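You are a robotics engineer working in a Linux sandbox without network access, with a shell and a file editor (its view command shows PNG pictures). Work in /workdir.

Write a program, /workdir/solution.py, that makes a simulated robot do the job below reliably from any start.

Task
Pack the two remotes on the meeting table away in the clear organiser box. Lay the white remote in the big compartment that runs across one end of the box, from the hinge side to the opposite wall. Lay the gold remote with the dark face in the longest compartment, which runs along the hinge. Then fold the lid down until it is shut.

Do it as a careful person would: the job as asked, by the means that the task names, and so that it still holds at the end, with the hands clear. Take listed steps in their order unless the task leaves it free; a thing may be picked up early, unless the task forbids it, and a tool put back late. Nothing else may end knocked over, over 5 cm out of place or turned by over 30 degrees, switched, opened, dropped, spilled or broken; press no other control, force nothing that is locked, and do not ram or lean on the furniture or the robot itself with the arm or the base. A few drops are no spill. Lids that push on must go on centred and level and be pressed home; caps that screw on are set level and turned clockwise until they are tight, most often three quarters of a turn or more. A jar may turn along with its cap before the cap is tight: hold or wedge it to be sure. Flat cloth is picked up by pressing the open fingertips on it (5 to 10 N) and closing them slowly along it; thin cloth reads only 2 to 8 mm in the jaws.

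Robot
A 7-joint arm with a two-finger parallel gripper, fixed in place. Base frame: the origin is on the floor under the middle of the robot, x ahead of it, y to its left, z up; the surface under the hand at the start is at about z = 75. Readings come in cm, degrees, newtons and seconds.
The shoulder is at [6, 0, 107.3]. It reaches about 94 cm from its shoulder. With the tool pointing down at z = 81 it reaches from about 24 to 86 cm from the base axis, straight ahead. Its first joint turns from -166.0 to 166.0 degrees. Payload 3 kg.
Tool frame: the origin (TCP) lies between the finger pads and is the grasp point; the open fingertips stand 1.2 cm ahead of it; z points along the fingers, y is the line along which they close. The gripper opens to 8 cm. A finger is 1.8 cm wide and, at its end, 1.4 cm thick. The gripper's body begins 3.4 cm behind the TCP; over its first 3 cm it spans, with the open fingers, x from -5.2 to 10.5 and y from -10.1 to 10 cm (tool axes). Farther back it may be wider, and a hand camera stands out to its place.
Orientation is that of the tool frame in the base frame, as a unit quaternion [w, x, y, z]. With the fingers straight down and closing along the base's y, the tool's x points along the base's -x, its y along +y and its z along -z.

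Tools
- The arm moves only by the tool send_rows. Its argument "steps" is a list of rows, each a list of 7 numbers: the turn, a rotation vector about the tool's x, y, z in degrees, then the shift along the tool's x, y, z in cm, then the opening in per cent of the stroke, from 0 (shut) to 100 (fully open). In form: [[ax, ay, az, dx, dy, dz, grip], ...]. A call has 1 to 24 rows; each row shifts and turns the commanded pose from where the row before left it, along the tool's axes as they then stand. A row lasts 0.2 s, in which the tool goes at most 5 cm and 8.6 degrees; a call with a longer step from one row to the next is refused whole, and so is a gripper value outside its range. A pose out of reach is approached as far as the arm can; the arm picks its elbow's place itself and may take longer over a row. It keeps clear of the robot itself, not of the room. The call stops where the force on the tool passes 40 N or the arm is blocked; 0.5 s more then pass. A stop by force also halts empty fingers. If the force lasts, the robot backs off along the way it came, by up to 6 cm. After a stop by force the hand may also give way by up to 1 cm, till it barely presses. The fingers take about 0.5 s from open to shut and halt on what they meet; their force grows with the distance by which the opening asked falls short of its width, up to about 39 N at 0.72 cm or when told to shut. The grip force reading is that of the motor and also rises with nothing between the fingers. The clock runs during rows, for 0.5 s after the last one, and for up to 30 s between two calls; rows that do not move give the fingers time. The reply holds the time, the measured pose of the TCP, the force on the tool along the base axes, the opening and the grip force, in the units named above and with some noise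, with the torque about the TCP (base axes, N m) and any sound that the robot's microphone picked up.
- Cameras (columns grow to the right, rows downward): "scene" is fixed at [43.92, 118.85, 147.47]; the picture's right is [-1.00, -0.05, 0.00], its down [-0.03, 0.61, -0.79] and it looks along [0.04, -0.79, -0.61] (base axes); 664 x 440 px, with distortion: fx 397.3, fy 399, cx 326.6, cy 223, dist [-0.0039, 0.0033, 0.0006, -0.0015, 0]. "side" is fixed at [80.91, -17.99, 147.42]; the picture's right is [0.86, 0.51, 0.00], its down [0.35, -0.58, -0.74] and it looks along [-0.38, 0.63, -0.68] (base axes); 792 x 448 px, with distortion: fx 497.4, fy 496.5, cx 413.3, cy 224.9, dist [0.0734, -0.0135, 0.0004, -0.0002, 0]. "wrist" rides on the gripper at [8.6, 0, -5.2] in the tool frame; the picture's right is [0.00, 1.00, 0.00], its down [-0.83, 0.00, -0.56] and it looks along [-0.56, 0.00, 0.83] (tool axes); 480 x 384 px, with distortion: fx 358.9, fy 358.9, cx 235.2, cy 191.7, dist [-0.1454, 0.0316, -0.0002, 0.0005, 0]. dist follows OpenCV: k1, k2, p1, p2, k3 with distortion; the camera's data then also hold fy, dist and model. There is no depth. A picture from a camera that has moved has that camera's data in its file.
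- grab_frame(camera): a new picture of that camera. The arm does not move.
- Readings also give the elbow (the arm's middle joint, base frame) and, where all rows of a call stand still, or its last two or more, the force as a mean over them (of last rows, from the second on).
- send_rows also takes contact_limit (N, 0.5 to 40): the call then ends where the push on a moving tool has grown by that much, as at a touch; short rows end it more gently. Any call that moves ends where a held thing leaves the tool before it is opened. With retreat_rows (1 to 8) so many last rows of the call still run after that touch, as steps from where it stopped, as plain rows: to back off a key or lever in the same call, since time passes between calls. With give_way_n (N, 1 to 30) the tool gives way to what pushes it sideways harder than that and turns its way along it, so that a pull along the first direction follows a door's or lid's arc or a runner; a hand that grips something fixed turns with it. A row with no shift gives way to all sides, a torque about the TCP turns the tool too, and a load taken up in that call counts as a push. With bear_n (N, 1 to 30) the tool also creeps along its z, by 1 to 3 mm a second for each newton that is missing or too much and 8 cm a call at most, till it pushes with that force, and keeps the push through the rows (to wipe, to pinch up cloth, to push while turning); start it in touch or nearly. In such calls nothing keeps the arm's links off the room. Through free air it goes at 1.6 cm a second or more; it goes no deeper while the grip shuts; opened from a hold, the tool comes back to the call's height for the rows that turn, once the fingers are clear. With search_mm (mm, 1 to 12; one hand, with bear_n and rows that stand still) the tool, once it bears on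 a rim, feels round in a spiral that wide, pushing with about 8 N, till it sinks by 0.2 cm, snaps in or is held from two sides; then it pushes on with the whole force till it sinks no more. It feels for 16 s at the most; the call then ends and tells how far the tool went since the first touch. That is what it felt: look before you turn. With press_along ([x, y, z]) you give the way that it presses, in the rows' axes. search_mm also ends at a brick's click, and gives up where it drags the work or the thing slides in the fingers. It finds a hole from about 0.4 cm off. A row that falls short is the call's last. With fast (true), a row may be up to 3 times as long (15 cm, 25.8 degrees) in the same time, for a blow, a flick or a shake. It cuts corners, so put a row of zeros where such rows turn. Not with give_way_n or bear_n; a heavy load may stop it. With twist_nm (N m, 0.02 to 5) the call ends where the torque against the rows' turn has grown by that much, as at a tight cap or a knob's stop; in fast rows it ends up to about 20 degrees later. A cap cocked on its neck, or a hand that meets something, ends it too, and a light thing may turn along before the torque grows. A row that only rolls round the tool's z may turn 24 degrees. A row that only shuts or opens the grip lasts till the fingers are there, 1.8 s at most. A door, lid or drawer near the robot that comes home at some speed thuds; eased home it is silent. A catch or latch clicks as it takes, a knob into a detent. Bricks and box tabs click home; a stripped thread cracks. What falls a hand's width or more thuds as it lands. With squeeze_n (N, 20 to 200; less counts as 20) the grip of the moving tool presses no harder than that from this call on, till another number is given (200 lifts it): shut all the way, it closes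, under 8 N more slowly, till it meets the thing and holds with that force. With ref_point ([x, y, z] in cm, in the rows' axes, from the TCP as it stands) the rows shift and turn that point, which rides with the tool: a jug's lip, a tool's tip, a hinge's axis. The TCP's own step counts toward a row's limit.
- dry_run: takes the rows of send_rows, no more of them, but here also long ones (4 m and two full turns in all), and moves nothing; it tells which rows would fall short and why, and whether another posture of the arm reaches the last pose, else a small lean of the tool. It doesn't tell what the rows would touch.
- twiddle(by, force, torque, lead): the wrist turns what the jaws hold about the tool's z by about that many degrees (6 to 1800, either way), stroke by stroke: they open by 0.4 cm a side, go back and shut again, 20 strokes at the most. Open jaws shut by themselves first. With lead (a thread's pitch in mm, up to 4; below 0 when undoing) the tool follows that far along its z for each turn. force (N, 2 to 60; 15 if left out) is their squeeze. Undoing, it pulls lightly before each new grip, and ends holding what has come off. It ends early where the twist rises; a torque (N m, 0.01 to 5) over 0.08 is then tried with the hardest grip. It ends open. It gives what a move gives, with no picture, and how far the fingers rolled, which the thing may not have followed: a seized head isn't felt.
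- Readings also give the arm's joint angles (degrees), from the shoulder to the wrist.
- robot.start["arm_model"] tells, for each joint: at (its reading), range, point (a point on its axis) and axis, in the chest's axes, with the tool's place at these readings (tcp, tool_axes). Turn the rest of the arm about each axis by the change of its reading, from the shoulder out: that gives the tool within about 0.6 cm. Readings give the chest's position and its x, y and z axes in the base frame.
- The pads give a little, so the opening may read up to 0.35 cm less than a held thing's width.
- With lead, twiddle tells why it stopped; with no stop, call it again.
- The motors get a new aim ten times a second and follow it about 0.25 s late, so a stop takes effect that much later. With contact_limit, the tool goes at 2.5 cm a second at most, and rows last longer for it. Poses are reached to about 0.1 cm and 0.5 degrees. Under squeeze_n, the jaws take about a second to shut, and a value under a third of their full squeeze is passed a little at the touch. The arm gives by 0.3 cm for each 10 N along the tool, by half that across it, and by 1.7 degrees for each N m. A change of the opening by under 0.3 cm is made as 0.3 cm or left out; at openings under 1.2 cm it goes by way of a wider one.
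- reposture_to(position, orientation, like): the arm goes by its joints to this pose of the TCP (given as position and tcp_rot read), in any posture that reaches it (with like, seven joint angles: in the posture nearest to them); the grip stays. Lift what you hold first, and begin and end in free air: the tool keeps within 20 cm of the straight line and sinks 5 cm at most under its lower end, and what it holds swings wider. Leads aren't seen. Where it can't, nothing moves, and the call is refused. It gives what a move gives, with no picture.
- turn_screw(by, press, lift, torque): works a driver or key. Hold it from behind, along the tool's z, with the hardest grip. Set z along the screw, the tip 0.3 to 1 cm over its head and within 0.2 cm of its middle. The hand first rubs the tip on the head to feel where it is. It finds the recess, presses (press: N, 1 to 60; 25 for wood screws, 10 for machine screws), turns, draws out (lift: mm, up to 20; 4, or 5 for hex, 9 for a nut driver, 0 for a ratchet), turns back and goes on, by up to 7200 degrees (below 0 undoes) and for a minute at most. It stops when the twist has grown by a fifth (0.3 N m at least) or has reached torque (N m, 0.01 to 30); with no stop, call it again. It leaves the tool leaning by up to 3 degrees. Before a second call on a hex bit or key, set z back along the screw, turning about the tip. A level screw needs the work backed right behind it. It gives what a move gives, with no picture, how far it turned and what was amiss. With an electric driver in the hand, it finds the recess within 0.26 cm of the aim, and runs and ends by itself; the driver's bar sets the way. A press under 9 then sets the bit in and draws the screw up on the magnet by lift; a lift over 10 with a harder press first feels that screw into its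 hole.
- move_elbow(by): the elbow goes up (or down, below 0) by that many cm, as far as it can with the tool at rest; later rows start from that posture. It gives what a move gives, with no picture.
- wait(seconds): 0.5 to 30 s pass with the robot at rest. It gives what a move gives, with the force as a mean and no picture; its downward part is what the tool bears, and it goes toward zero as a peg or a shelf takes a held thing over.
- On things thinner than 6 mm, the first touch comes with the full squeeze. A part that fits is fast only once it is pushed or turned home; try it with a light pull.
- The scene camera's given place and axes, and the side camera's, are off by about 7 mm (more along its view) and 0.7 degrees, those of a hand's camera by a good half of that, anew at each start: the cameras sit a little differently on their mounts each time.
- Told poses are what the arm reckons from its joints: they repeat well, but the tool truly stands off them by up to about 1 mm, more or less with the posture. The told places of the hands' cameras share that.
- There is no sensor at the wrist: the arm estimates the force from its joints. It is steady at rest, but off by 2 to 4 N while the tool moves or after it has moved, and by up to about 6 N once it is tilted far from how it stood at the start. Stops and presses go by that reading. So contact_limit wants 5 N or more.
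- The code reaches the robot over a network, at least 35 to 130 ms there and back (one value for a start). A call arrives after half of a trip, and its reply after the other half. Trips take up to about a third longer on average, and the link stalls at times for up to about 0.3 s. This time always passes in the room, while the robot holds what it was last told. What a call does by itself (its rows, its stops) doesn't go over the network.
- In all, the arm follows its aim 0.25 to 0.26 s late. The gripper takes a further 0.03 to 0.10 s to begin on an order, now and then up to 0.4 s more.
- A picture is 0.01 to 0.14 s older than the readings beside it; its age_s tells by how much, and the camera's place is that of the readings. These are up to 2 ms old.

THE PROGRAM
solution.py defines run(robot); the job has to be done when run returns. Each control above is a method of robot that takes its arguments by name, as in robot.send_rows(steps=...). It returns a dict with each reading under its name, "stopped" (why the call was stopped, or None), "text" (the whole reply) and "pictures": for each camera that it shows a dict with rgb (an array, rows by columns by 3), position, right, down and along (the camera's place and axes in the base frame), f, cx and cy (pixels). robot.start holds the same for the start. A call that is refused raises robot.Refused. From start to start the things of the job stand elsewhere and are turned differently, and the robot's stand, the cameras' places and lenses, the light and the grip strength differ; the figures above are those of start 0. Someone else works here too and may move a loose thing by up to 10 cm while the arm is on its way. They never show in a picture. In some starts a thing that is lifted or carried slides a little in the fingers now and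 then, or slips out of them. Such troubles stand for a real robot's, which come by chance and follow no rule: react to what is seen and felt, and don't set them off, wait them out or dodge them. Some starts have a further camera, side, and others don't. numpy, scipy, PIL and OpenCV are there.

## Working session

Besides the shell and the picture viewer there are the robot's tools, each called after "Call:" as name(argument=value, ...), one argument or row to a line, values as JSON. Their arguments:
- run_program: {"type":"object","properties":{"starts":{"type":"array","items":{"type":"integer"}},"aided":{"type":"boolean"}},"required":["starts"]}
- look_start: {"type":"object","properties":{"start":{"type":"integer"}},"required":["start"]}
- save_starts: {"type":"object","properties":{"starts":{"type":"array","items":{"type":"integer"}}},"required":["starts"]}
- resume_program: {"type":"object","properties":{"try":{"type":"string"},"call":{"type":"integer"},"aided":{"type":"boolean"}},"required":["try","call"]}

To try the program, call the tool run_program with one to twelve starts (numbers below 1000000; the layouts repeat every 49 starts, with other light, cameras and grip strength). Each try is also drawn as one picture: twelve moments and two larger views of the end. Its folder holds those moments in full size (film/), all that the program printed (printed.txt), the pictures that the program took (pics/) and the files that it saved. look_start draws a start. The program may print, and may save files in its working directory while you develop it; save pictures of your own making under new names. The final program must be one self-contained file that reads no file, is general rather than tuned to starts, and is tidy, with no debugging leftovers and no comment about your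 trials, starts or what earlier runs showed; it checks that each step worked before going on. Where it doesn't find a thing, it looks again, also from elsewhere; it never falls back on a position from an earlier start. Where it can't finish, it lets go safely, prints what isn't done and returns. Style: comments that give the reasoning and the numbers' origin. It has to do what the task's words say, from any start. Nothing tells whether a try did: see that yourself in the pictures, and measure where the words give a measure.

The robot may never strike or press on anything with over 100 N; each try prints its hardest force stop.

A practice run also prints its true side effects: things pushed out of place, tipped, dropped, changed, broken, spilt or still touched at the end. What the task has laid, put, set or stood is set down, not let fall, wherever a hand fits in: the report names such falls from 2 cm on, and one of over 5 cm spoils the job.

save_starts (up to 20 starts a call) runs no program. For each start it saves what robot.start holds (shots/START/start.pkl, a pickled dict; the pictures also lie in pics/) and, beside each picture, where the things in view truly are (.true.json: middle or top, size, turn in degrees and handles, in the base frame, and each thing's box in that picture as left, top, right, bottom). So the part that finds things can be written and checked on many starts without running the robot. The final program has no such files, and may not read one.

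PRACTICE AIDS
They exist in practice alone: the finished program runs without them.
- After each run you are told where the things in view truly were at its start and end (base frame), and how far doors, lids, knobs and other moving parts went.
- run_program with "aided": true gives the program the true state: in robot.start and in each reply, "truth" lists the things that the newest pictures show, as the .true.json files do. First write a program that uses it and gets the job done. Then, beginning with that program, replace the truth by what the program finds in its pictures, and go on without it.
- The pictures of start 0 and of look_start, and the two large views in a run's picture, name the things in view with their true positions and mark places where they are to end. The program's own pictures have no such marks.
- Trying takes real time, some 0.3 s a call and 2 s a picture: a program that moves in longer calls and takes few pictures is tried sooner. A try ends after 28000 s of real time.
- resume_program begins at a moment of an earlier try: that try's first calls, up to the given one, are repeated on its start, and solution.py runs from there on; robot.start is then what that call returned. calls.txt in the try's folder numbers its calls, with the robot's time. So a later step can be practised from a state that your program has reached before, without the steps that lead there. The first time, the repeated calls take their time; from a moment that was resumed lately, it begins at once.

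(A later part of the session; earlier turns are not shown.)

Call:
run_program(
  starts=[100,101,102,103,104,105,106,107,108,109,110,111],
  aided=true,
)

```text
start 100: the program ran to its end; ended at 190 s after 98 calls; force stops 0; side effects: none; picture: runs/043_start100/film.png
truly, at the start (base frame, cm): white office remote middle [62.3, 63.9, 75.9], turned 102.0 degrees; organiser's left compartment top [58.7, 42.7, 75.2], turned -90.0 degrees; gold remote middle [37.1, 12.2, 75.9], turned -59.0 degrees; organiser's long back compartment top [63.2, 25.8, 75.2], turned -90.0 degrees; organiser lid middle [69.1, 31.0, 90.4], turned to 86.0 degrees (shut 0.0, open 191.0)
truly, at the end (base frame, cm): white office remote middle [58.9, 42.9, 76.1], turned 91.0 degrees; organiser's left compartment top [58.8, 42.7, 75.2], turned -90.0 degrees; gold remote middle [62.5, 26.5, 76.1], turned -7.0 degrees; organiser's long back compartment top [63.2, 25.8, 75.2], turned -90.0 degrees; organiser lid middle [58.7, 31.0, 81.3], turned to -0.0 degrees (shut 0.0, open 191.0); organiser latch middle [48.0, 31.0, 80.0], turned to 26.0 degrees (shut 0.0, open 80.0); organiser box middle [58.5, 31.0, 77.7], turned -90.0 degrees; timer key middle [61.1, 24.5, 77.1], slid to -0.0 (shut 0.0, open 0.1); eco key middle [61.2, 25.4, 77.1], slid to -0.0 (shut 0.0, open 0.1); minus key middle [61.2, 23.4, 77.1], slid to -0.0 (shut 0.0, open 0.1); swing key middle [61.4, 26.4, 77.1], slid to -0.0 (shut 0.0, open 0.1); mode key middle [61.5, 27.5, 77.1], slid to -0.0 (shut 0.0, open 0.1); clean key middle [62.3, 24.4, 77.1], slid to -0.0 (shut 0.0, open 0.1); fan key middle [62.6, 27.4, 77.1], slid to -0.0 (shut 0.0, open 0.1); plus key middle [63.0, 23.1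, 77.1], slid to -0.0 (shut 0.0, open 0.1); lock key middle [63.4, 24.2, 77.1], slid to -0.0 (shut 0.0, open 0.1)
truly, parts that move: organiser lid turns from 0 (shut) to 191 (open) degrees: 86 at the start, -0 to 86 on the way, -0 at the end; organiser latch turns from 0 (shut) to 80 (open) degrees: 26 at the start, 26 to 26 on the way, 26 at the end; minus key slides from 0 (shut) to 1 (open) mm: -0 at the start, -0 to -0 on the way, -0 at the end; plus key slides from 0 (shut) to 1 (open) mm: -0 at the start, -0 to -0 on the way, -0 at the end; power key slides from 0 (shut) to 1 (open) mm: -0 at the start, -0 to -0 on the way, -0 at the end; mode key slides from 0 (shut) to 1 (open) mm: -0 at the start, -0 to -0 on the way, -0 at the end; fan key slides from 0 (shut) to 1 (open) mm: -0 at the start, -0 to -0 on the way, -0 at the end; swing key slides from 0 (shut) to 1 (open) mm: -0 at the start, -0 to -0 on the way, -0 at the end

start 101: the program ran to its end; ended at 189 s after 108 calls; force stops 0; side effects: none; picture: runs/043_start101/film.png
truly, at the start (base frame, cm): white office remote middle [62.7, 61.6, 75.9], turned 95.0 degrees; organiser's left compartment top [58.7, 47.7, 75.2], turned -90.0 degrees; gold remote middle [34.9, 55.8, 75.9], turned -25.0 degrees; organiser's long back compartment top [63.2, 30.8, 75.2], turned -90.0 degrees; organiser lid middle [69.1, 36.0, 90.4], turned to 86.0 degrees (shut 0.0, open 191.0)
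truly, at the end (base frame, cm): white office remote middle [59.0, 47.6, 76.1], turned 90.0 degrees; organiser's left compartment top [58.7, 47.7, 75.2], turned -90.0 degrees; gold remote middle [62.4, 31.7, 76.1], turned -6.0 degrees; organiser's long back compartment top [63.2, 30.8, 75.2], turned -90.0 degrees; organiser lid middle [58.7, 36.0, 81.3], turned to -0.0 degrees (shut 0.0, open 191.0); organiser latch middle [48.0, 36.0, 80.0], turned to 26.0 degrees (shut 0.0, open 80.0); organiser box middle [58.5, 36.0, 77.7], turned -90.0 degrees; timer key middle [61.0, 29.6, 77.1], slid to -0.0 (shut 0.0, open 0.1); minus key middle [61.2, 28.5, 77.1], slid to -0.0 (shut 0.0, open 0.1); eco key middle [61.1, 30.6, 77.1], slid to -0.0 (shut 0.0, open 0.1); swing key middle [61.2, 31.5, 77.1], slid to -0.0 (shut 0.0, open 0.1); mode key middle [61.4, 32.7, 77.1], slid to -0.0 (shut 0.0, open 0.1); clean key middle [62.2, 29.5, 77.1], slid to -0.0 (shut 0.0, open 0.1); quiet key middle [62.3, 30.5, 77.1], slid to -0.0 (shut 0.0, open 0.1); sleep key middle [62.4, 31.4, 77.1], slid to -0.0 (shut 0.0, open 0.1); fan key middle [62.5, 32.5, 77.1], slid to -0.0 (shut 0.0, open 0.1)
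truly, parts that move: organiser lid turns from 0 (shut) to 191 (open) degrees: 86 at the start, -0 to 86 on the way, -0 at the end; organiser latch turns from 0 (shut) to 80 (open) degrees: 26 at the start, 26 to 26 on the way, 26 at the end; plus key slides from 0 (shut) to 1 (open) mm: -0 at the start, -0 to -0 on the way, -0 at the end; minus key slides from 0 (shut) to 1 (open) mm: -0 at the start, -0 to -0 on the way, -0 at the end; power key slides from 0 (shut) to 1 (open) mm: -0 at the start, -0 to -0 on the way, -0 at the end; fan key slides from 0 (shut) to 1 (open) mm: -0 at the start, -0 to -0 on the way, -0 at the end; mode key slides from 0 (shut) to 1 (open) mm: -0 at the start, -0 to -0 on the way, -0 at the end; lock key slides from 0 (shut) to 1 (open) mm: -0 at the start, -0 to -0 on the way, -0 at the end

start 102: the program ran to its end; ended at 329 s after 170 calls; force stops 0; side effects: gold remote was let fall 4 cm into its place; picture: runs/043_start102/film.png
truly, at the start (base frame, cm): white office remote middle [52.9, 66.3, 75.9], turned 135.0 degrees; organiser's left compartment top [58.7, 42.7, 75.2], turned -90.0 degrees; gold remote middle [38.4, 46.4, 75.9], turned 112.0 degrees; organiser's long back compartment top [63.2, 25.8, 75.2], turned -90.0 degrees; organiser lid middle [69.1, 31.0, 90.4], turned to 86.0 degrees (shut 0.0, open 191.0)
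truly, at the end (base frame, cm): white office remote middle [59.2, 42.7, 76.1], turned 89.0 degrees; organiser's left compartment top [58.8, 42.7, 75.2], turned -90.0 degrees; gold remote middle [62.7, 27.3, 76.1], turned -7.0 degrees; organiser's long back compartment top [63.2, 25.9, 75.2], turned -90.0 degrees; organiser lid middle [58.7, 31.0, 81.3], turned to -0.0 degrees (shut 0.0, open 191.0); organiser latch middle [48.0, 31.1, 80.0], turned to 26.0 degrees (shut 0.0, open 80.0); organiser box middle [58.5, 31.0, 77.7], turned -90.0 degrees; timer key middle [61.2, 25.2, 77.1], slid to -0.0 (shut 0.0, open 0.1); minus key middle [61.4, 24.1, 77.1], slid to -0.0 (shut 0.0, open 0.1); eco key middle [61.4, 26.2, 77.1], slid to -0.0 (shut 0.0, open 0.1); mode key middle [61.6, 28.3, 77.1], slid to -0.0 (shut 0.0, open 0.1); clean key middle [62.4, 25.1, 77.1], slid to -0.0 (shut 0.0, open 0.1); quiet key middle [62.5, 26.0, 77.1], slid to -0.0 (shut 0.0, open 0.1); fan key middle [62.8, 28.1, 77.1], slid to -0.0 (shut 0.0, open 0.1); plus key middle [63.2, 23.9, 77.1], slid to -0.0 (shut 0.0, open 0.1); power key middle [63.9, 28.0, 77.1], slid to -0.0 (shut 0.0, open 0.1)
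truly, parts that move: organiser lid turns from 0 (shut) to 191 (open) degrees: 86 at the start, -0 to 86 on the way, -0 at the end; organiser latch turns from 0 (shut) to 80 (open) degrees: 26 at the start, 26 to 26 on the way, 26 at the end; mode key slides from 0 (shut) to 1 (open) mm: -0 at the start, -0 to -0 on the way, -0 at the end; minus key slides from 0 (shut) to 1 (open) mm: -0 at the start, -0 to -0 on the way, -0 at the end; fan key slides from 0 (shut) to 1 (open) mm: -0 at the start, -0 to -0 on the way, -0 at the end; power key slides from 0 (shut) to 1 (open) mm: -0 at the start, -0 to -0 on the way, -0 at the end; plus key slides from 0 (shut) to 1 (open) mm: -0 at the start, -0 to -0 on the way, -0 at the end; swing key slides from 0 (shut) to 1 (open) mm: -0 at the start, -0 to -0 on the way, -0 at the end
Mishap: stopped in row 4: the held thing left the tool; the commanded pose is now the measured one
Mishap: stopped in row 5: the held thing left the tool; the commanded pose is now the measured one
Mishap: stopped in row 5: the held thing left the tool; the commanded pose is now the measured one

start 103: the program ran to its end; ended at 188 s after 92 calls; force stops 0; side effects: gold remote was let fall 4 cm into its place; picture: runs/043_start103/film.png
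truly, at the start (base frame, cm): white office remote middle [44.0, 60.0, 75.9], turned -14.0 degrees; organiser's left compartment top [63.7, 42.7, 75.2], turned -90.0 degrees; gold remote middle [46.1, 36.2, 75.9], turned -31.0 degrees; organiser's long back compartment top [68.2, 25.8, 75.2], turned -90.0 degrees; organiser lid middle [74.1, 31.0, 90.4], turned to 86.0 degrees (shut 0.0, open 191.0); minus key middle [43.6, 33.8, 76.9], slid to -0.0 (shut 0.0, open 0.1); plus key middle [45.1, 32.9, 76.9], slid to -0.0 (shut 0.0, open 0.1); mode key middle [45.5, 37.5, 76.9], slid to -0.0 (shut 0.0, open 0.1); fan key middle [46.5, 36.9, 76.9], slid to -0.0 (shut 0.0, open 0.1); power key middle [47.5, 36.3, 76.9], slid to -0.0 (shut 0.0, open 0.1); organiser latch middle [72.0, 31.0, 101.0], turned to 26.0 degrees (shut 0.0, open 80.0)
truly, at the end (base frame, cm): white office remote middle [63.5, 42.6, 76.1], turned -90.0 degrees; organiser's left compartment top [63.8, 42.7, 75.2], turned -90.0 degrees; gold remote middle [67.6, 27.6, 76.1], turned 175.0 degrees; organiser's long back compartment top [68.2, 25.8, 75.2], turned -90.0 degrees; organiser lid middle [63.7, 31.0, 81.3], turned to -0.0 degrees (shut 0.0, open 191.0); organiser latch middle [53.0, 31.0, 80.0], turned to 26.0 degrees (shut 0.0, open 80.0); organiser box middle [63.5, 31.0, 77.7], turned -90.0 degrees; power key middle [66.4, 26.8, 77.1], slid to -0.0 (shut 0.0, open 0.1); light key middle [66.5, 28.9, 77.1], slid to -0.0 (shut 0.0, open 0.1); fan key middle [67.5, 26.7, 77.1], slid to -0.0 (shut 0.0, open 0.1); plus key middle [67.0, 30.9, 77.1], slid to -0.0 (shut 0.0, open 0.1); quiet key middle [67.7, 28.8, 77.1], slid to -0.0 (shut 0.0, open 0.1); mode key middle [68.7, 26.6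, 77.1], slid to -0.0 (shut 0.0, open 0.1); minus key middle [68.8, 30.8, 77.1], slid to -0.0 (shut 0.0, open 0.1); lock key middle [59.5, 41.4, 77.1], slid to -0.0 (shut 0.0, open 0.1); light key middle [60.6, 41.4, 77.1], slid to -0.0 (shut 0.0, open 0.1)
truly, parts that move: organiser lid turns from 0 (shut) to 191 (open) degrees: 86 at the start, -0 to 86 on the way, -0 at the end; minus key slides from 0 (shut) to 1 (open) mm: -0 at the start, -0 to -0 on the way, -0 at the end; plus key slides from 0 (shut) to 1 (open) mm: -0 at the start, -0 to -0 on the way, -0 at the end; mode key slides from 0 (shut) to 1 (open) mm: -0 at the start, -0 to -0 on the way, -0 at the end; fan key slides from 0 (shut) to 1 (open) mm: -0 at the start, -0 to -0 on the way, -0 at the end; power key slides from 0 (shut) to 1 (open) mm: -0 at the start, -0 to -0 on the way, -0 at the end; organiser latch turns from 0 (shut) to 80 (open) degrees: 26 at the start, 26 to 26 on the way, 26 at the end; lock key slides from 0 (shut) to 1 (open) mm: -0 at the start, -0 to -0 on the way, -0 at the end

start 104: the program ran to its end; ended at 213 s after 101 calls; force stops 0; side effects: gold remote was let fall 4 cm into its place; picture: runs/043_start104/film.png
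truly, at the start (base frame, cm): white office remote middle [37.5, 69.3, 75.9], turned -101.0 degrees; organiser's left compartment top [53.7, 37.7, 75.2], turned -90.0 degrees; gold remote middle [34.8, 36.0, 75.9], turned -178.0 degrees; organiser's long back compartment top [58.2, 20.8, 75.2], turned -90.0 degrees; organiser lid middle [64.1, 26.0, 90.4], turned to 86.0 degrees (shut 0.0, open 191.0); organiser latch middle [62.0, 26.0, 101.0], turned to 26.0 degrees (shut 0.0, open 80.0); pen barrel middle [53.7, -2.9, 75.6], turned 146.0 degrees; pen cap middle [56.1, 1.5, 75.8], turned 81.0 degrees; pen barrel middle [51.2, 0.9, 75.6], turned 176.0 degrees; pen cap middle [58.1, 3.7, 75.8], turned -96.0 degrees
truly, at the end (base frame, cm): white office remote middle [53.2, 37.6, 76.1], turned -90.0 degrees; organiser's left compartment top [53.8, 37.7, 75.2], turned -90.0 degrees; gold remote middle [56.9, 21.3, 76.1], turned -174.0 degrees; organiser's long back compartment top [58.2, 20.8, 75.2], turned -90.0 degrees; organiser lid middle [53.7, 26.0, 81.3], turned to -0.0 degrees (shut 0.0, open 191.0); organiser latch middle [43.1, 26.0, 80.0], turned to 26.0 degrees (shut 0.0, open 80.0); organiser box middle [53.5, 26.0, 77.7], turned -90.0 degrees; turbo key middle [55.7, 21.5, 77.1], slid to -0.0 (shut 0.0, open 0.1); light key middle [55.6, 22.4, 77.1], slid to -0.0 (shut 0.0, open 0.1); power key middle [55.9, 20.4, 77.1], slid to -0.0 (shut 0.0, open 0.1); lock key middle [55.5, 23.4, 77.1], slid to -0.0 (shut 0.0, open 0.1); plus key middle [55.7, 24.5, 77.1], slid to -0.0 (shut 0.0, open 0.1); fan key middle [57.0, 20.5, 77.1], slid to -0.0 (shut 0.0, open 0.1); swing key middle [58.0, 21.7, 77.1], slid to -0.0 (shut 0.0, open 0.1); mode key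 middle [58.1, 20.6, 77.1], slid to -0.0 (shut 0.0, open 0.1); minus key middle [57.5, 24.7, 77.1], slid to -0.0 (shut 0.0, open 0.1)
truly, parts that move: organiser lid turns from 0 (shut) to 191 (open) degrees: 86 at the start, -0 to 86.9 on the way, -0 at the end; organiser latch turns from 0 (shut) to 80 (open) degrees: 26 at the start, 26 to 26 on the way, 26 at the end; power key slides from 0 (shut) to 1 (open) mm: -0 at the start, -0 to -0 on the way, -0 at the end; mode key slides from 0 (shut) to 1 (open) mm: -0 at the start, -0 to -0 on the way, -0 at the end; fan key slides from 0 (shut) to 1 (open) mm: -0 at the start, -0 to -0 on the way, -0 at the end; swing key slides from 0 (shut) to 1 (open) mm: -0 at the start, -0 to -0 on the way, -0 at the end; sleep key slides from 0 (shut) to 1 (open) mm: -0 at the start, -0 to -0 on the way, -0 at the end; turbo key slides from 0 (shut) to 1 (open) mm: -0 at the start, -0 to -0 on the way, -0 at the end

start 105: the program ran to its end; ended at 162 s after 93 calls; force stops 0; side effects: gold remote was let fall 3 cm into its place; picture: runs/043_start105/film.png
truly, at the start (base frame, cm): white office remote middle [62.2, 67.4, 75.9], turned 126.0 degrees; organiser's left compartment top [53.7, 47.7, 75.2], turned -90.0 degrees; gold remote middle [33.4, 15.6, 75.9], turned -143.0 degrees; organiser's long back compartment top [58.2, 30.8, 75.2], turned -90.0 degrees; organiser lid middle [64.1, 36.0, 90.4], turned to 86.0 degrees (shut 0.0, open 191.0); pen barrel middle [53.8, 7.1, 75.6], turned 146.0 degrees; organiser latch middle [62.0, 36.0, 101.0], turned to 26.0 degrees (shut 0.0, open 80.0); pen barrel middle [51.2, 10.9, 75.6], turned 176.0 degrees; pen cap middle [56.1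, 11.5, 75.8], turned 81.0 degrees; pen cap middle [58.1, 13.7, 75.8], turned -96.0 degrees
truly, at the end (base frame, cm): white office remote middle [53.9, 47.7, 76.1], turned 91.0 degrees; organiser's left compartment top [53.8, 47.7, 75.2], turned -90.0 degrees; gold remote middle [57.5, 32.0, 76.1], turned 174.0 degrees; organiser's long back compartment top [58.2, 30.8, 75.2], turned -90.0 degrees; organiser lid middle [53.8, 36.0, 81.3], turned to -0.0 degrees (shut 0.0, open 191.0); organiser latch middle [43.1, 36.0, 80.0], turned to 26.0 degrees (shut 0.0, open 80.0); organiser box middle [53.5, 36.0, 77.7], turned -90.0 degrees; power key middle [56.3, 31.3, 77.1], slid to -0.0 (shut 0.0, open 0.1); turbo key middle [56.4, 32.4, 77.1], slid to -0.0 (shut 0.0, open 0.1); light key middle [56.5, 33.4, 77.1], slid to -0.0 (shut 0.0, open 0.1); fan key middle [57.4, 31.2, 77.1], slid to -0.0 (shut 0.0, open 0.1); lock key middle [56.6, 34.3, 77.1], slid to -0.0 (shut 0.0, open 0.1); plus key middle [56.9, 35.4, 77.1], slid to -0.0 (shut 0.0, open 0.1); mode key middle [58.5, 31.0, 77.1], slid to -0.0 (shut 0.0, open 0.1); swing key middle [58.7, 32.2, 77.1], slid to -0.0 (shut 0.0, open 0.1); minus key middle [58.7, 35.2, 77.1], slid to -0.0 (shut 0.0, open 0.1)
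truly, parts that move: organiser lid turns from 0 (shut) to 191 (open) degrees: 86 at the start, -0 to 86 on the way, -0 at the end; organiser latch turns from 0 (shut) to 80 (open) degrees: 26 at the start, 26 to 26 on the way, 26 at the end; minus key slides from 0 (shut) to 1 (open) mm: -0 at the start, -0 to -0 on the way, -0 at the end; plus key slides from 0 (shut) to 1 (open) mm: -0 at the start, -0 to -0 on the way, -0 at the end; power key slides from 0 (shut) to 1 (open) mm: -0 at the start, -0 to -0 on the way, -0 at the end; timer key slides from 0 (shut) to 1 (open) mm: -0 at the start, -0 to -0 on the way, -0 at the end; eco key slides from 0 (shut) to 1 (open) mm: -0 at the start, -0 to -0 on the way, -0 at the end; clean key slides from 0 (shut) to 1 (open) mm: -0 at the start, -0 to -0 on the way, -0 at the end

start 106: the program ran to its end; ended at 194 s after 97 calls; force stops 0; side effects: gold remote was let fall 4 cm into its place; picture: runs/043_start106/film.png
truly, at the start (base frame, cm): white office remote middle [49.0, 72.7, 75.9], turned -76.0 degrees; organiser's left compartment top [53.7, 42.7, 75.2], turned -90.0 degrees; gold remote middle [30.8, 7.8, 75.9], turned -71.0 degrees; organiser's long back compartment top [58.2, 25.8, 75.2], turned -90.0 degrees; organiser lid middle [64.1, 31.0, 90.4], turned to 86.0 degrees (shut 0.0, open 191.0); organiser latch middle [62.0, 31.0, 101.0], turned to 26.0 degrees (shut 0.0, open 80.0)
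truly, at the end (base frame, cm): white office remote middle [53.8, 42.5, 76.1], turned -90.0 degrees; organiser's left compartment top [53.7, 42.7, 75.2], turned -90.0 degrees; gold remote middle [57.2, 26.5, 76.1], turned -7.0 degrees; organiser's long back compartment top [58.2, 25.8, 75.2], turned -90.0 degrees; organiser lid middle [53.7, 31.0, 81.3], turned to -0.0 degrees (shut 0.0, open 191.0); organiser latch middle [43.0, 31.0, 80.0], turned to 26.0 degrees (shut 0.0, open 80.0); organiser box middle [53.4, 31.0, 77.7], turned -90.0 degrees; timer key middle [55.8, 24.4, 77.1], slid to -0.0 (shut 0.0, open 0.1); eco key middle [55.9, 25.4, 77.1], slid to -0.0 (shut 0.0, open 0.1); minus key middle [55.9, 23.3, 77.1], slid to -0.0 (shut 0.0, open 0.1); swing key middle [56.0, 26.3, 77.1], slid to -0.0 (shut 0.0, open 0.1); mode key middle [56.2, 27.5, 77.1], slid to -0.0 (shut 0.0, open 0.1); clean key middle [57.0, 24.3, 77.1], slid to -0.0 (shut 0.0, open 0.1); quiet key middle [57.1, 25.2, 77.1], slid to -0.0 (shut 0.0, open 0.1); sleep key middle [57.2, 26.2, 77.1], slid to -0.0 (shut 0.0, open 0.1); fan key middle [57.3, 27.3, 77.1], slid to -0.0 (shut 0.0, open 0.1)
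truly, parts that move: organiser lid turns from 0 (shut) to 191 (open) degrees: 86 at the start, -0 to 86.2 on the way, -0 at the end; organiser latch turns from 0 (shut) to 80 (open) degrees: 26 at the start, 26 to 26 on the way, 26 at the end; power key slides from 0 (shut) to 1 (open) mm: -0 at the start, -0 to -0 on the way, -0 at the end; minus key slides from 0 (shut) to 1 (open) mm: -0 at the start, -0 to -0 on the way, -0 at the end; plus key slides from 0 (shut) to 1 (open) mm: -0 at the start, -0 to -0 on the way, -0 at the end; fan key slides from 0 (shut) to 1 (open) mm: -0 at the start, -0 to -0 on the way, -0 at the end; mode key slides from 0 (shut) to 1 (open) mm: -0 at the start, -0 to -0 on the way, -0 at the end; lock key slides from 0 (shut) to 1 (open) mm: -0 at the start, -0 to -0 on the way, -0 at the end

start 107: the program ran to its end; ended at 163 s after 90 calls; force stops 0; side effects: none; picture: runs/043_start107/film.png
truly, at the start (base frame, cm): white office remote middle [42.8, 68.9, 75.9], turned -101.0 degrees; organiser's left compartment top [46.7, 43.4, 75.2], turned -45.0 degrees; gold remote middle [26.2, 37.1, 75.9], turned -81.0 degrees; organiser's long back compartment top [61.8, 34.7, 75.2], turned -45.0 degrees; organiser lid middle [62.3, 42.5, 90.4], turned to 86.0 degrees (shut 0.0, open 191.0); organiser latch middle [60.8, 41.0, 101.0], turned to 26.0 degrees (shut 0.0, open 80.0); organiser box middle [54.8, 35.0, 77.7], turned -45.0 degrees
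truly, at the end (base frame, cm): white office remote middle [46.8, 43.4, 76.1], turned -45.0 degrees; organiser's left compartment top [46.7, 43.5, 75.2], turned -45.0 degrees; gold remote middle [60.6, 35.3, 76.1], turned -142.0 degrees; organiser's long back compartment top [61.8, 34.7, 75.2], turned -45.0 degrees; organiser lid middle [55.0, 35.2, 81.3], turned to -0.0 degrees (shut 0.0, open 191.0); organiser latch middle [47.4, 27.6, 80.0], turned to 26.0 degrees (shut 0.0, open 80.0); lock key middle [44.9, 39.7, 77.1], slid to -0.0 (shut 0.0, open 0.1); light key middle [45.7, 40.5, 77.1], slid to -0.0 (shut 0.0, open 0.1); clean key middle [44.0, 40.6, 77.1], slid to -0.0 (shut 0.0, open 0.1); organiser box middle [54.8, 35.0, 77.7], turned -45.0 degrees; quiet key middle [44.8, 41.4, 77.1], slid to -0.0 (shut 0.0, open 0.1); turbo key middle [46.4, 41.2, 77.1], slid to -0.0 (shut 0.0, open 0.1); timer key middle [43.1, 41.5, 77.1], slid to -0.0 (shut 0.0, open 0.1); sleep key middle [45.5, 42.1, 77.1], slid to -0.0 (shut 0.0, open 0.1); eco key middle [43.8, 42.3, 77.1], slid to -0.0 (shut 0.0, open 0.1); fan key middle [47.1, 42.5, 77.1], slid to -0.0 (shut 0.0, open 0.1)
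truly, parts that move: organiser lid turns from 0 (shut) to 191 (open) degrees: 86 at the start, -0 to 86.3 on the way, -0 at the end; organiser latch turns from 0 (shut) to 80 (open) degrees: 26 at the start, 26 to 26 on the way, 26 at the end; plus key slides from 0 (shut) to 1 (open) mm: -0 at the start, -0 to -0 on the way, -0 at the end; power key slides from 0 (shut) to 1 (open) mm: -0 at the start, -0 to -0 on the way, -0 at the end; minus key slides from 0 (shut) to 1 (open) mm: -0 at the start, -0 to -0 on the way, -0 at the end; fan key slides from 0 (shut) to 1 (open) mm: -0 at the start, -0 to -0 on the way, -0 at the end; mode key slides from 0 (shut) to 1 (open) mm: -0 at the start, -0 to -0 on the way, -0 at the end; turbo key slides from 0 (shut) to 1 (open) mm: -0 at the start, -0 to -0 on the way, -0 at the end

start 108: the program ran to its end; ended at 291 s after 149 calls; force stops 0; side effects: none; picture: runs/043_start108/film.png
truly, at the start (base frame, cm): white office remote middle [50.4, 63.5, 75.9], turned 153.0 degrees; organiser's left compartment top [58.7, 42.7, 75.2], turned -90.0 degrees; gold remote middle [40.3, 45.5, 75.9], turned 139.0 degrees; organiser's long back compartment top [63.2, 25.8, 75.2], turned -90.0 degrees; organiser lid middle [69.1, 31.0, 90.4], turned to 86.0 degrees (shut 0.0, open 191.0)
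truly, at the end (base frame, cm): white office remote middle [59.0, 42.7, 76.1], turned 90.0 degrees; organiser's left compartment top [58.8, 42.7, 75.2], turned -90.0 degrees; gold remote middle [62.4, 27.1, 76.1], turned -4.0 degrees; organiser's long back compartment top [63.2, 25.8, 75.2], turned -90.0 degrees; organiser lid middle [58.7, 31.0, 81.3], turned to -0.0 degrees (shut 0.0, open 191.0); organiser latch middle [48.0, 31.0, 80.0], turned to 26.0 degrees (shut 0.0, open 80.0); organiser box middle [58.5, 31.0, 77.7], turned -90.0 degrees; timer key middle [61.1, 24.9, 77.1], slid to -0.0 (shut 0.0, open 0.1); eco key middle [61.1, 25.9, 77.1], slid to -0.0 (shut 0.0, open 0.1); minus key middle [61.3, 23.8, 77.1], slid to -0.0 (shut 0.0, open 0.1); swing key middle [61.2, 26.8, 77.1], slid to -0.0 (shut 0.0, open 0.1); mode key middle [61.3, 28.0, 77.1], slid to -0.0 (shut 0.0, open 0.1); clean key middle [62.2, 24.9, 77.1], slid to -0.0 (shut 0.0, open 0.1); quiet key middle [62.3, 25.8, 77.1], slid to -0.0 (shut 0.0, open 0.1); fan key middle [62.4, 27.9, 77.1], slid to -0.0 (shut 0.0, open 0.1); plus key middle [63.1, 23.7, 77.1], slid to -0.0 (shut 0.0, open 0.1)
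truly, parts that move: organiser lid turns from 0 (shut) to 191 (open) degrees: 86 at the start, -0 to 86.1 on the way, -0 at the end; organiser latch turns from 0 (shut) to 80 (open) degrees: 26 at the start, 26 to 26 on the way, 26 at the end; mode key slides from 0 (shut) to 1 (open) mm: -0 at the start, -0 to -0 on the way, -0 at the end; swing key slides from 0 (shut) to 1 (open) mm: -0 at the start, -0 to -0 on the way, -0 at the end; fan key slides from 0 (shut) to 1 (open) mm: -0 at the start, -0 to -0 on the way, -0 at the end; eco key slides from 0 (shut) to 1 (open) mm: -0 at the start, -0 to -0 on the way, -0 at the end; sleep key slides from 0 (shut) to 1 (open) mm: -0 at the start, -0 to -0 on the way, -0 at the end; timer key slides from 0 (shut) to 1 (open) mm: -0 at the start, -0 to -0 on the way, -0 at the end
Mishap: stopped in row 5: the held thing left the tool; the commanded pose is now the measured one
Mishap: stopped in row 16: the held thing left the tool; the commanded pose is now the measured one

start 109: the program ran to its end; ended at 399 s after 215 calls; force stops 0; side effects: none; picture: runs/043_start109/film.png
truly, at the start (base frame, cm): white office remote middle [55.6, 61.1, 75.9], turned 23.0 degrees; organiser's left compartment top [60.8, 29.3, 75.2], turned -45.0 degrees; gold remote middle [46.1, 22.3, 75.9], turned -128.0 degrees; organiser's long back compartment top [75.9, 20.5, 75.2], turned -45.0 degrees; organiser lid middle [76.4, 28.4, 90.4], turned to 86.0 degrees (shut 0.0, open 191.0); plus key middle [42.9, 23.6, 76.9], slid to -0.0 (shut 0.0, open 0.1); minus key middle [44.0, 25.0, 76.9], slid to -0.0 (shut 0.0, open 0.1); clean key middle [44.3, 23.6, 76.9], slid to -0.0 (shut 0.0, open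 0.1); timer key middle [45.0, 24.5, 76.9], slid to -0.0 (shut 0.0, open 0.1); power key middle [46.0, 20.8, 76.9], slid to -0.0 (shut 0.0, open 0.1); fan key middle [46.7, 21.7, 76.9], slid to -0.0 (shut 0.0, open 0.1); mode key middle [47.4, 22.6, 76.9], slid to -0.0 (shut 0.0, open 0.1); organiser latch middle [74.9, 26.9, 101.0], turned to 26.0 degrees (shut 0.0, open 80.0)
truly, at the end (base frame, cm): white office remote middle [60.8, 29.3, 76.1], turned 135.0 degrees; organiser's left compartment top [60.8, 29.3, 75.2], turned -45.0 degrees; gold remote middle [76.1, 21.7, 76.1], turned -143.0 degrees; organiser's long back compartment top [75.9, 20.6, 75.2], turned -45.0 degrees; organiser lid middle [69.1, 21.0, 81.3], turned to -0.0 degrees (shut 0.0, open 191.0); organiser latch middle [61.5, 13.5, 80.0], turned to 26.0 degrees (shut 0.0, open 80.0); minus key middle [61.0, 27.3, 77.1], slid to -0.0 (shut 0.0, open 0.1); power key middle [59.9, 28.4, 77.1], slid to -0.0 (shut 0.0, open 0.1); plus key middle [58.8, 29.5, 77.1], slid to -0.0 (shut 0.0, open 0.1); organiser box middle [68.9, 20.9, 77.7], turned -45.0 degrees; mode key middle [61.7, 29.0, 77.1], slid to -0.0 (shut 0.0, open 0.1); fan key middle [60.4, 30.2, 77.1], slid to -0.0 (shut 0.0, open 0.1); swing key middle [62.9, 29.6, 77.1], slid to -0.0 (shut 0.0, open 0.1); sleep key middle [62.0, 30.5, 77.1], slid to -0.0 (shut 0.0, open 0.1); turbo key middle [61.1, 31.4, 77.1], slid to -0.0 (shut 0.0, open 0.1); eco key middle [63.7, 30.4, 77.1], slid to -0.0 (shut 0.0, open 0.1)
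truly, parts that move: organiser lid turns from 0 (shut) to 191 (open) degrees: 86 at the start, -0 to 86 on the way, -0 at the end; plus key slides from 0 (shut) to 1 (open) mm: -0 at the start, -0 to -0 on the way, -0 at the end; minus key slides from 0 (shut) to 1 (open) mm: -0 at the start, -0 to -0 on the way, -0 at the end; clean key slides from 0 (shut) to 1 (open) mm: -0 at the start, -0 to -0 on the way, -0 at the end; timer key slides from 0 (shut) to 1 (open) mm: -0 at the start, -0 to -0 on the way, -0 at the end; power key slides from 0 (shut) to 1 (open) mm: -0 at the start, -0 to -0 on the way, -0 at the end; fan key slides from 0 (shut) to 1 (open) mm: -0 at the start, -0 to -0 on the way, -0 at the end; mode key slides from 0 (shut) to 1 (open) mm: -0 at the start, -0 to -0 on the way, -0 at the end
Mishap: stopped in row 4: the held thing left the tool; the commanded pose is now the measured one
Mishap: stopped in row 22: the held thing left the tool; the commanded pose is now the measured one
Mishap: stopped in row 4: the held thing left the tool; the commanded pose is now the measured one
Mishap: stopped in row 4: the held thing left the tool; the commanded pose is now the measured one
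Mishap: stopped in row 7: the held thing left the tool; the commanded pose is now the measured one

start 110: the program ran to its end; ended at 205 s after 99 calls; force stops 0; side effects: gold remote was let fall 4 cm into its place; picture: runs/043_start110/film.png
truly, at the start (base frame, cm): white office remote middle [20.3, 81.0, 75.9], turned -43.0 degrees; organiser's left compartment top [39.6, 50.5, 75.2], turned -45.0 degrees; gold remote middle [22.8, 40.7, 75.9], turned -155.0 degrees; organiser's long back compartment top [54.7, 41.7, 75.2], turned -45.0 degrees; organiser lid middle [55.2, 49.6, 90.4], turned to 86.0 degrees (shut 0.0, open 191.0); organiser latch middle [53.7, 48.1, 101.0], turned to 26.0 degrees (shut 0.0, open 80.0)
truly, at the end (base frame, cm): white office remote middle [39.5, 50.5, 76.1], turned -45.0 degrees; organiser's left compartment top [39.7, 50.6, 75.2], turned -45.0 degrees; gold remote middle [55.6, 39.5, 76.1], turned -139.0 degrees; organiser's long back compartment top [54.7, 41.8, 75.2], turned -45.0 degrees; organiser lid middle [47.9, 42.3, 81.3], turned to -0.0 degrees (shut 0.0, open 191.0); organiser latch middle [40.3, 34.8, 80.0], turned to 26.0 degrees (shut 0.0, open 80.0); organiser box middle [47.7, 42.1, 77.7], turned -45.0 degrees; lock key middle [37.6, 46.8, 77.1], slid to -0.0 (shut 0.0, open 0.1); light key middle [38.4, 47.6, 77.1], slid to -0.0 (shut 0.0, open 0.1); clean key middle [36.7, 47.7, 77.1], slid to -0.0 (shut 0.0, open 0.1); turbo key middle [39.2, 48.3, 77.1], slid to -0.0 (shut 0.0, open 0.1); quiet key middle [37.5, 48.5, 77.1], slid to -0.0 (shut 0.0, open 0.1); timer key middle [35.8, 48.6, 77.1], slid to -0.0 (shut 0.0, open 0.1); sleep key middle [38.2, 49.2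, 77.1], slid to -0.0 (shut 0.0, open 0.1); plus key middle [52.8, 41.4, 77.1], slid to -0.0 (shut 0.0, open 0.1); eco key middle [36.6, 49.4, 77.1], slid to -0.0 (shut 0.0, open 0.1)
truly, parts that move: organiser lid turns from 0 (shut) to 191 (open) degrees: 86 at the start, -0 to 86.2 on the way, -0 at the end; organiser latch turns from 0 (shut) to 80 (open) degrees: 26 at the start, 26 to 26 on the way, 26 at the end; mode key slides from 0 (shut) to 1 (open) mm: -0 at the start, -0 to -0 on the way, -0 at the end; fan key slides from 0 (shut) to 1 (open) mm: -0 at the start, -0 to -0 on the way, -0 at the end; swing key slides from 0 (shut) to 1 (open) mm: -0 at the start, -0 to -0 on the way, -0 at the end; power key slides from 0 (shut) to 1 (open) mm: -0 at the start, -0 to -0 on the way, -0 at the end; sleep key slides from 0 (shut) to 1 (open) mm: -0 at the start, -0 to -0 on the way, -0 at the end; turbo key slides from 0 (shut) to 1 (open) mm: -0 at the start, -0 to -0 on the way, -0 at the end

start 111: the program ran to its end; ended at 183 s after 94 calls; force stops 0; side effects: none; picture: runs/043_start111/film.png
truly, at the start (base frame, cm): white office remote middle [53.9, 62.8, 75.9], turned 104.0 degrees; organiser's left compartment top [58.7, 37.7, 75.2], turned -90.0 degrees; gold remote middle [35.6, 41.3, 75.9], turned -111.0 degrees; organiser's long back compartment top [63.2, 20.8, 75.2], turned -90.0 degrees; organiser lid middle [69.1, 26.0, 90.4], turned to 86.0 degrees (shut 0.0, open 191.0); organiser latch middle [67.0, 26.0, 101.0], turned to 26.0 degrees (shut 0.0, open 80.0)
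truly, at the end (base frame, cm): white office remote middle [58.8, 37.4, 76.1], turned 89.0 degrees; organiser's left compartment top [58.8, 37.7, 75.2], turned -90.0 degrees; gold remote middle [62.8, 22.0, 76.1], turned 170.0 degrees; organiser's long back compartment top [63.2, 20.8, 75.2], turned -90.0 degrees; organiser lid middle [58.8, 26.0, 81.3], turned to -0.0 degrees (shut 0.0, open 191.0); organiser latch middle [48.1, 26.0, 80.0], turned to 26.0 degrees (shut 0.0, open 80.0); organiser box middle [58.5, 26.0, 77.7], turned -90.0 degrees; power key middle [61.5, 21.4, 77.1], slid to -0.0 (shut 0.0, open 0.1); lock key middle [62.1, 24.4, 77.1], slid to -0.0 (shut 0.0, open 0.1); fan key middle [62.7, 21.2, 77.1], slid to -0.0 (shut 0.0, open 0.1); sleep key middle [62.9, 22.3, 77.1], slid to -0.0 (shut 0.0, open 0.1); plus key middle [62.5, 25.4, 77.1], slid to -0.0 (shut 0.0, open 0.1); mode key middle [63.8, 21.0, 77.1], slid to -0.0 (shut 0.0, open 0.1); minus key middle [64.3, 25.1, 77.1], slid to -0.0 (shut 0.0, open 0.1); minus key middle [57.6, 35.9, 77.1], slid to -0.0 (shut 0.0, open 0.1); power key middle [57.6, 37.4, 77.1], slid to -0.0 (shut 0.0, open 0.1)
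truly, parts that move: organiser lid turns from 0 (shut) to 191 (open) degrees: 86 at the start, -0 to 86.1 on the way, -0 at the end; organiser latch turns from 0 (shut) to 80 (open) degrees: 26 at the start, 26 to 26 on the way, 26 at the end; power key slides from 0 (shut) to 1 (open) mm: -0 at the start, -0 to -0 on the way, -0 at the end; fan key slides from 0 (shut) to 1 (open) mm: -0 at the start, -0 to -0 on the way, -0 at the end; mode key slides from 0 (shut) to 1 (open) mm: -0 at the start, -0 to -0 on the way, -0 at the end; swing key slides from 0 (shut) to 1 (open) mm: -0 at the start, -0 to -0 on the way, -0 at the end; turbo key slides from 0 (shut) to 1 (open) mm: -0 at the start, -0 to -0 on the way, -0 at the end; sleep key slides from 0 (shut) to 1 (open) mm: -0 at the start, -0 to -0 on the way, -0 at the end
```

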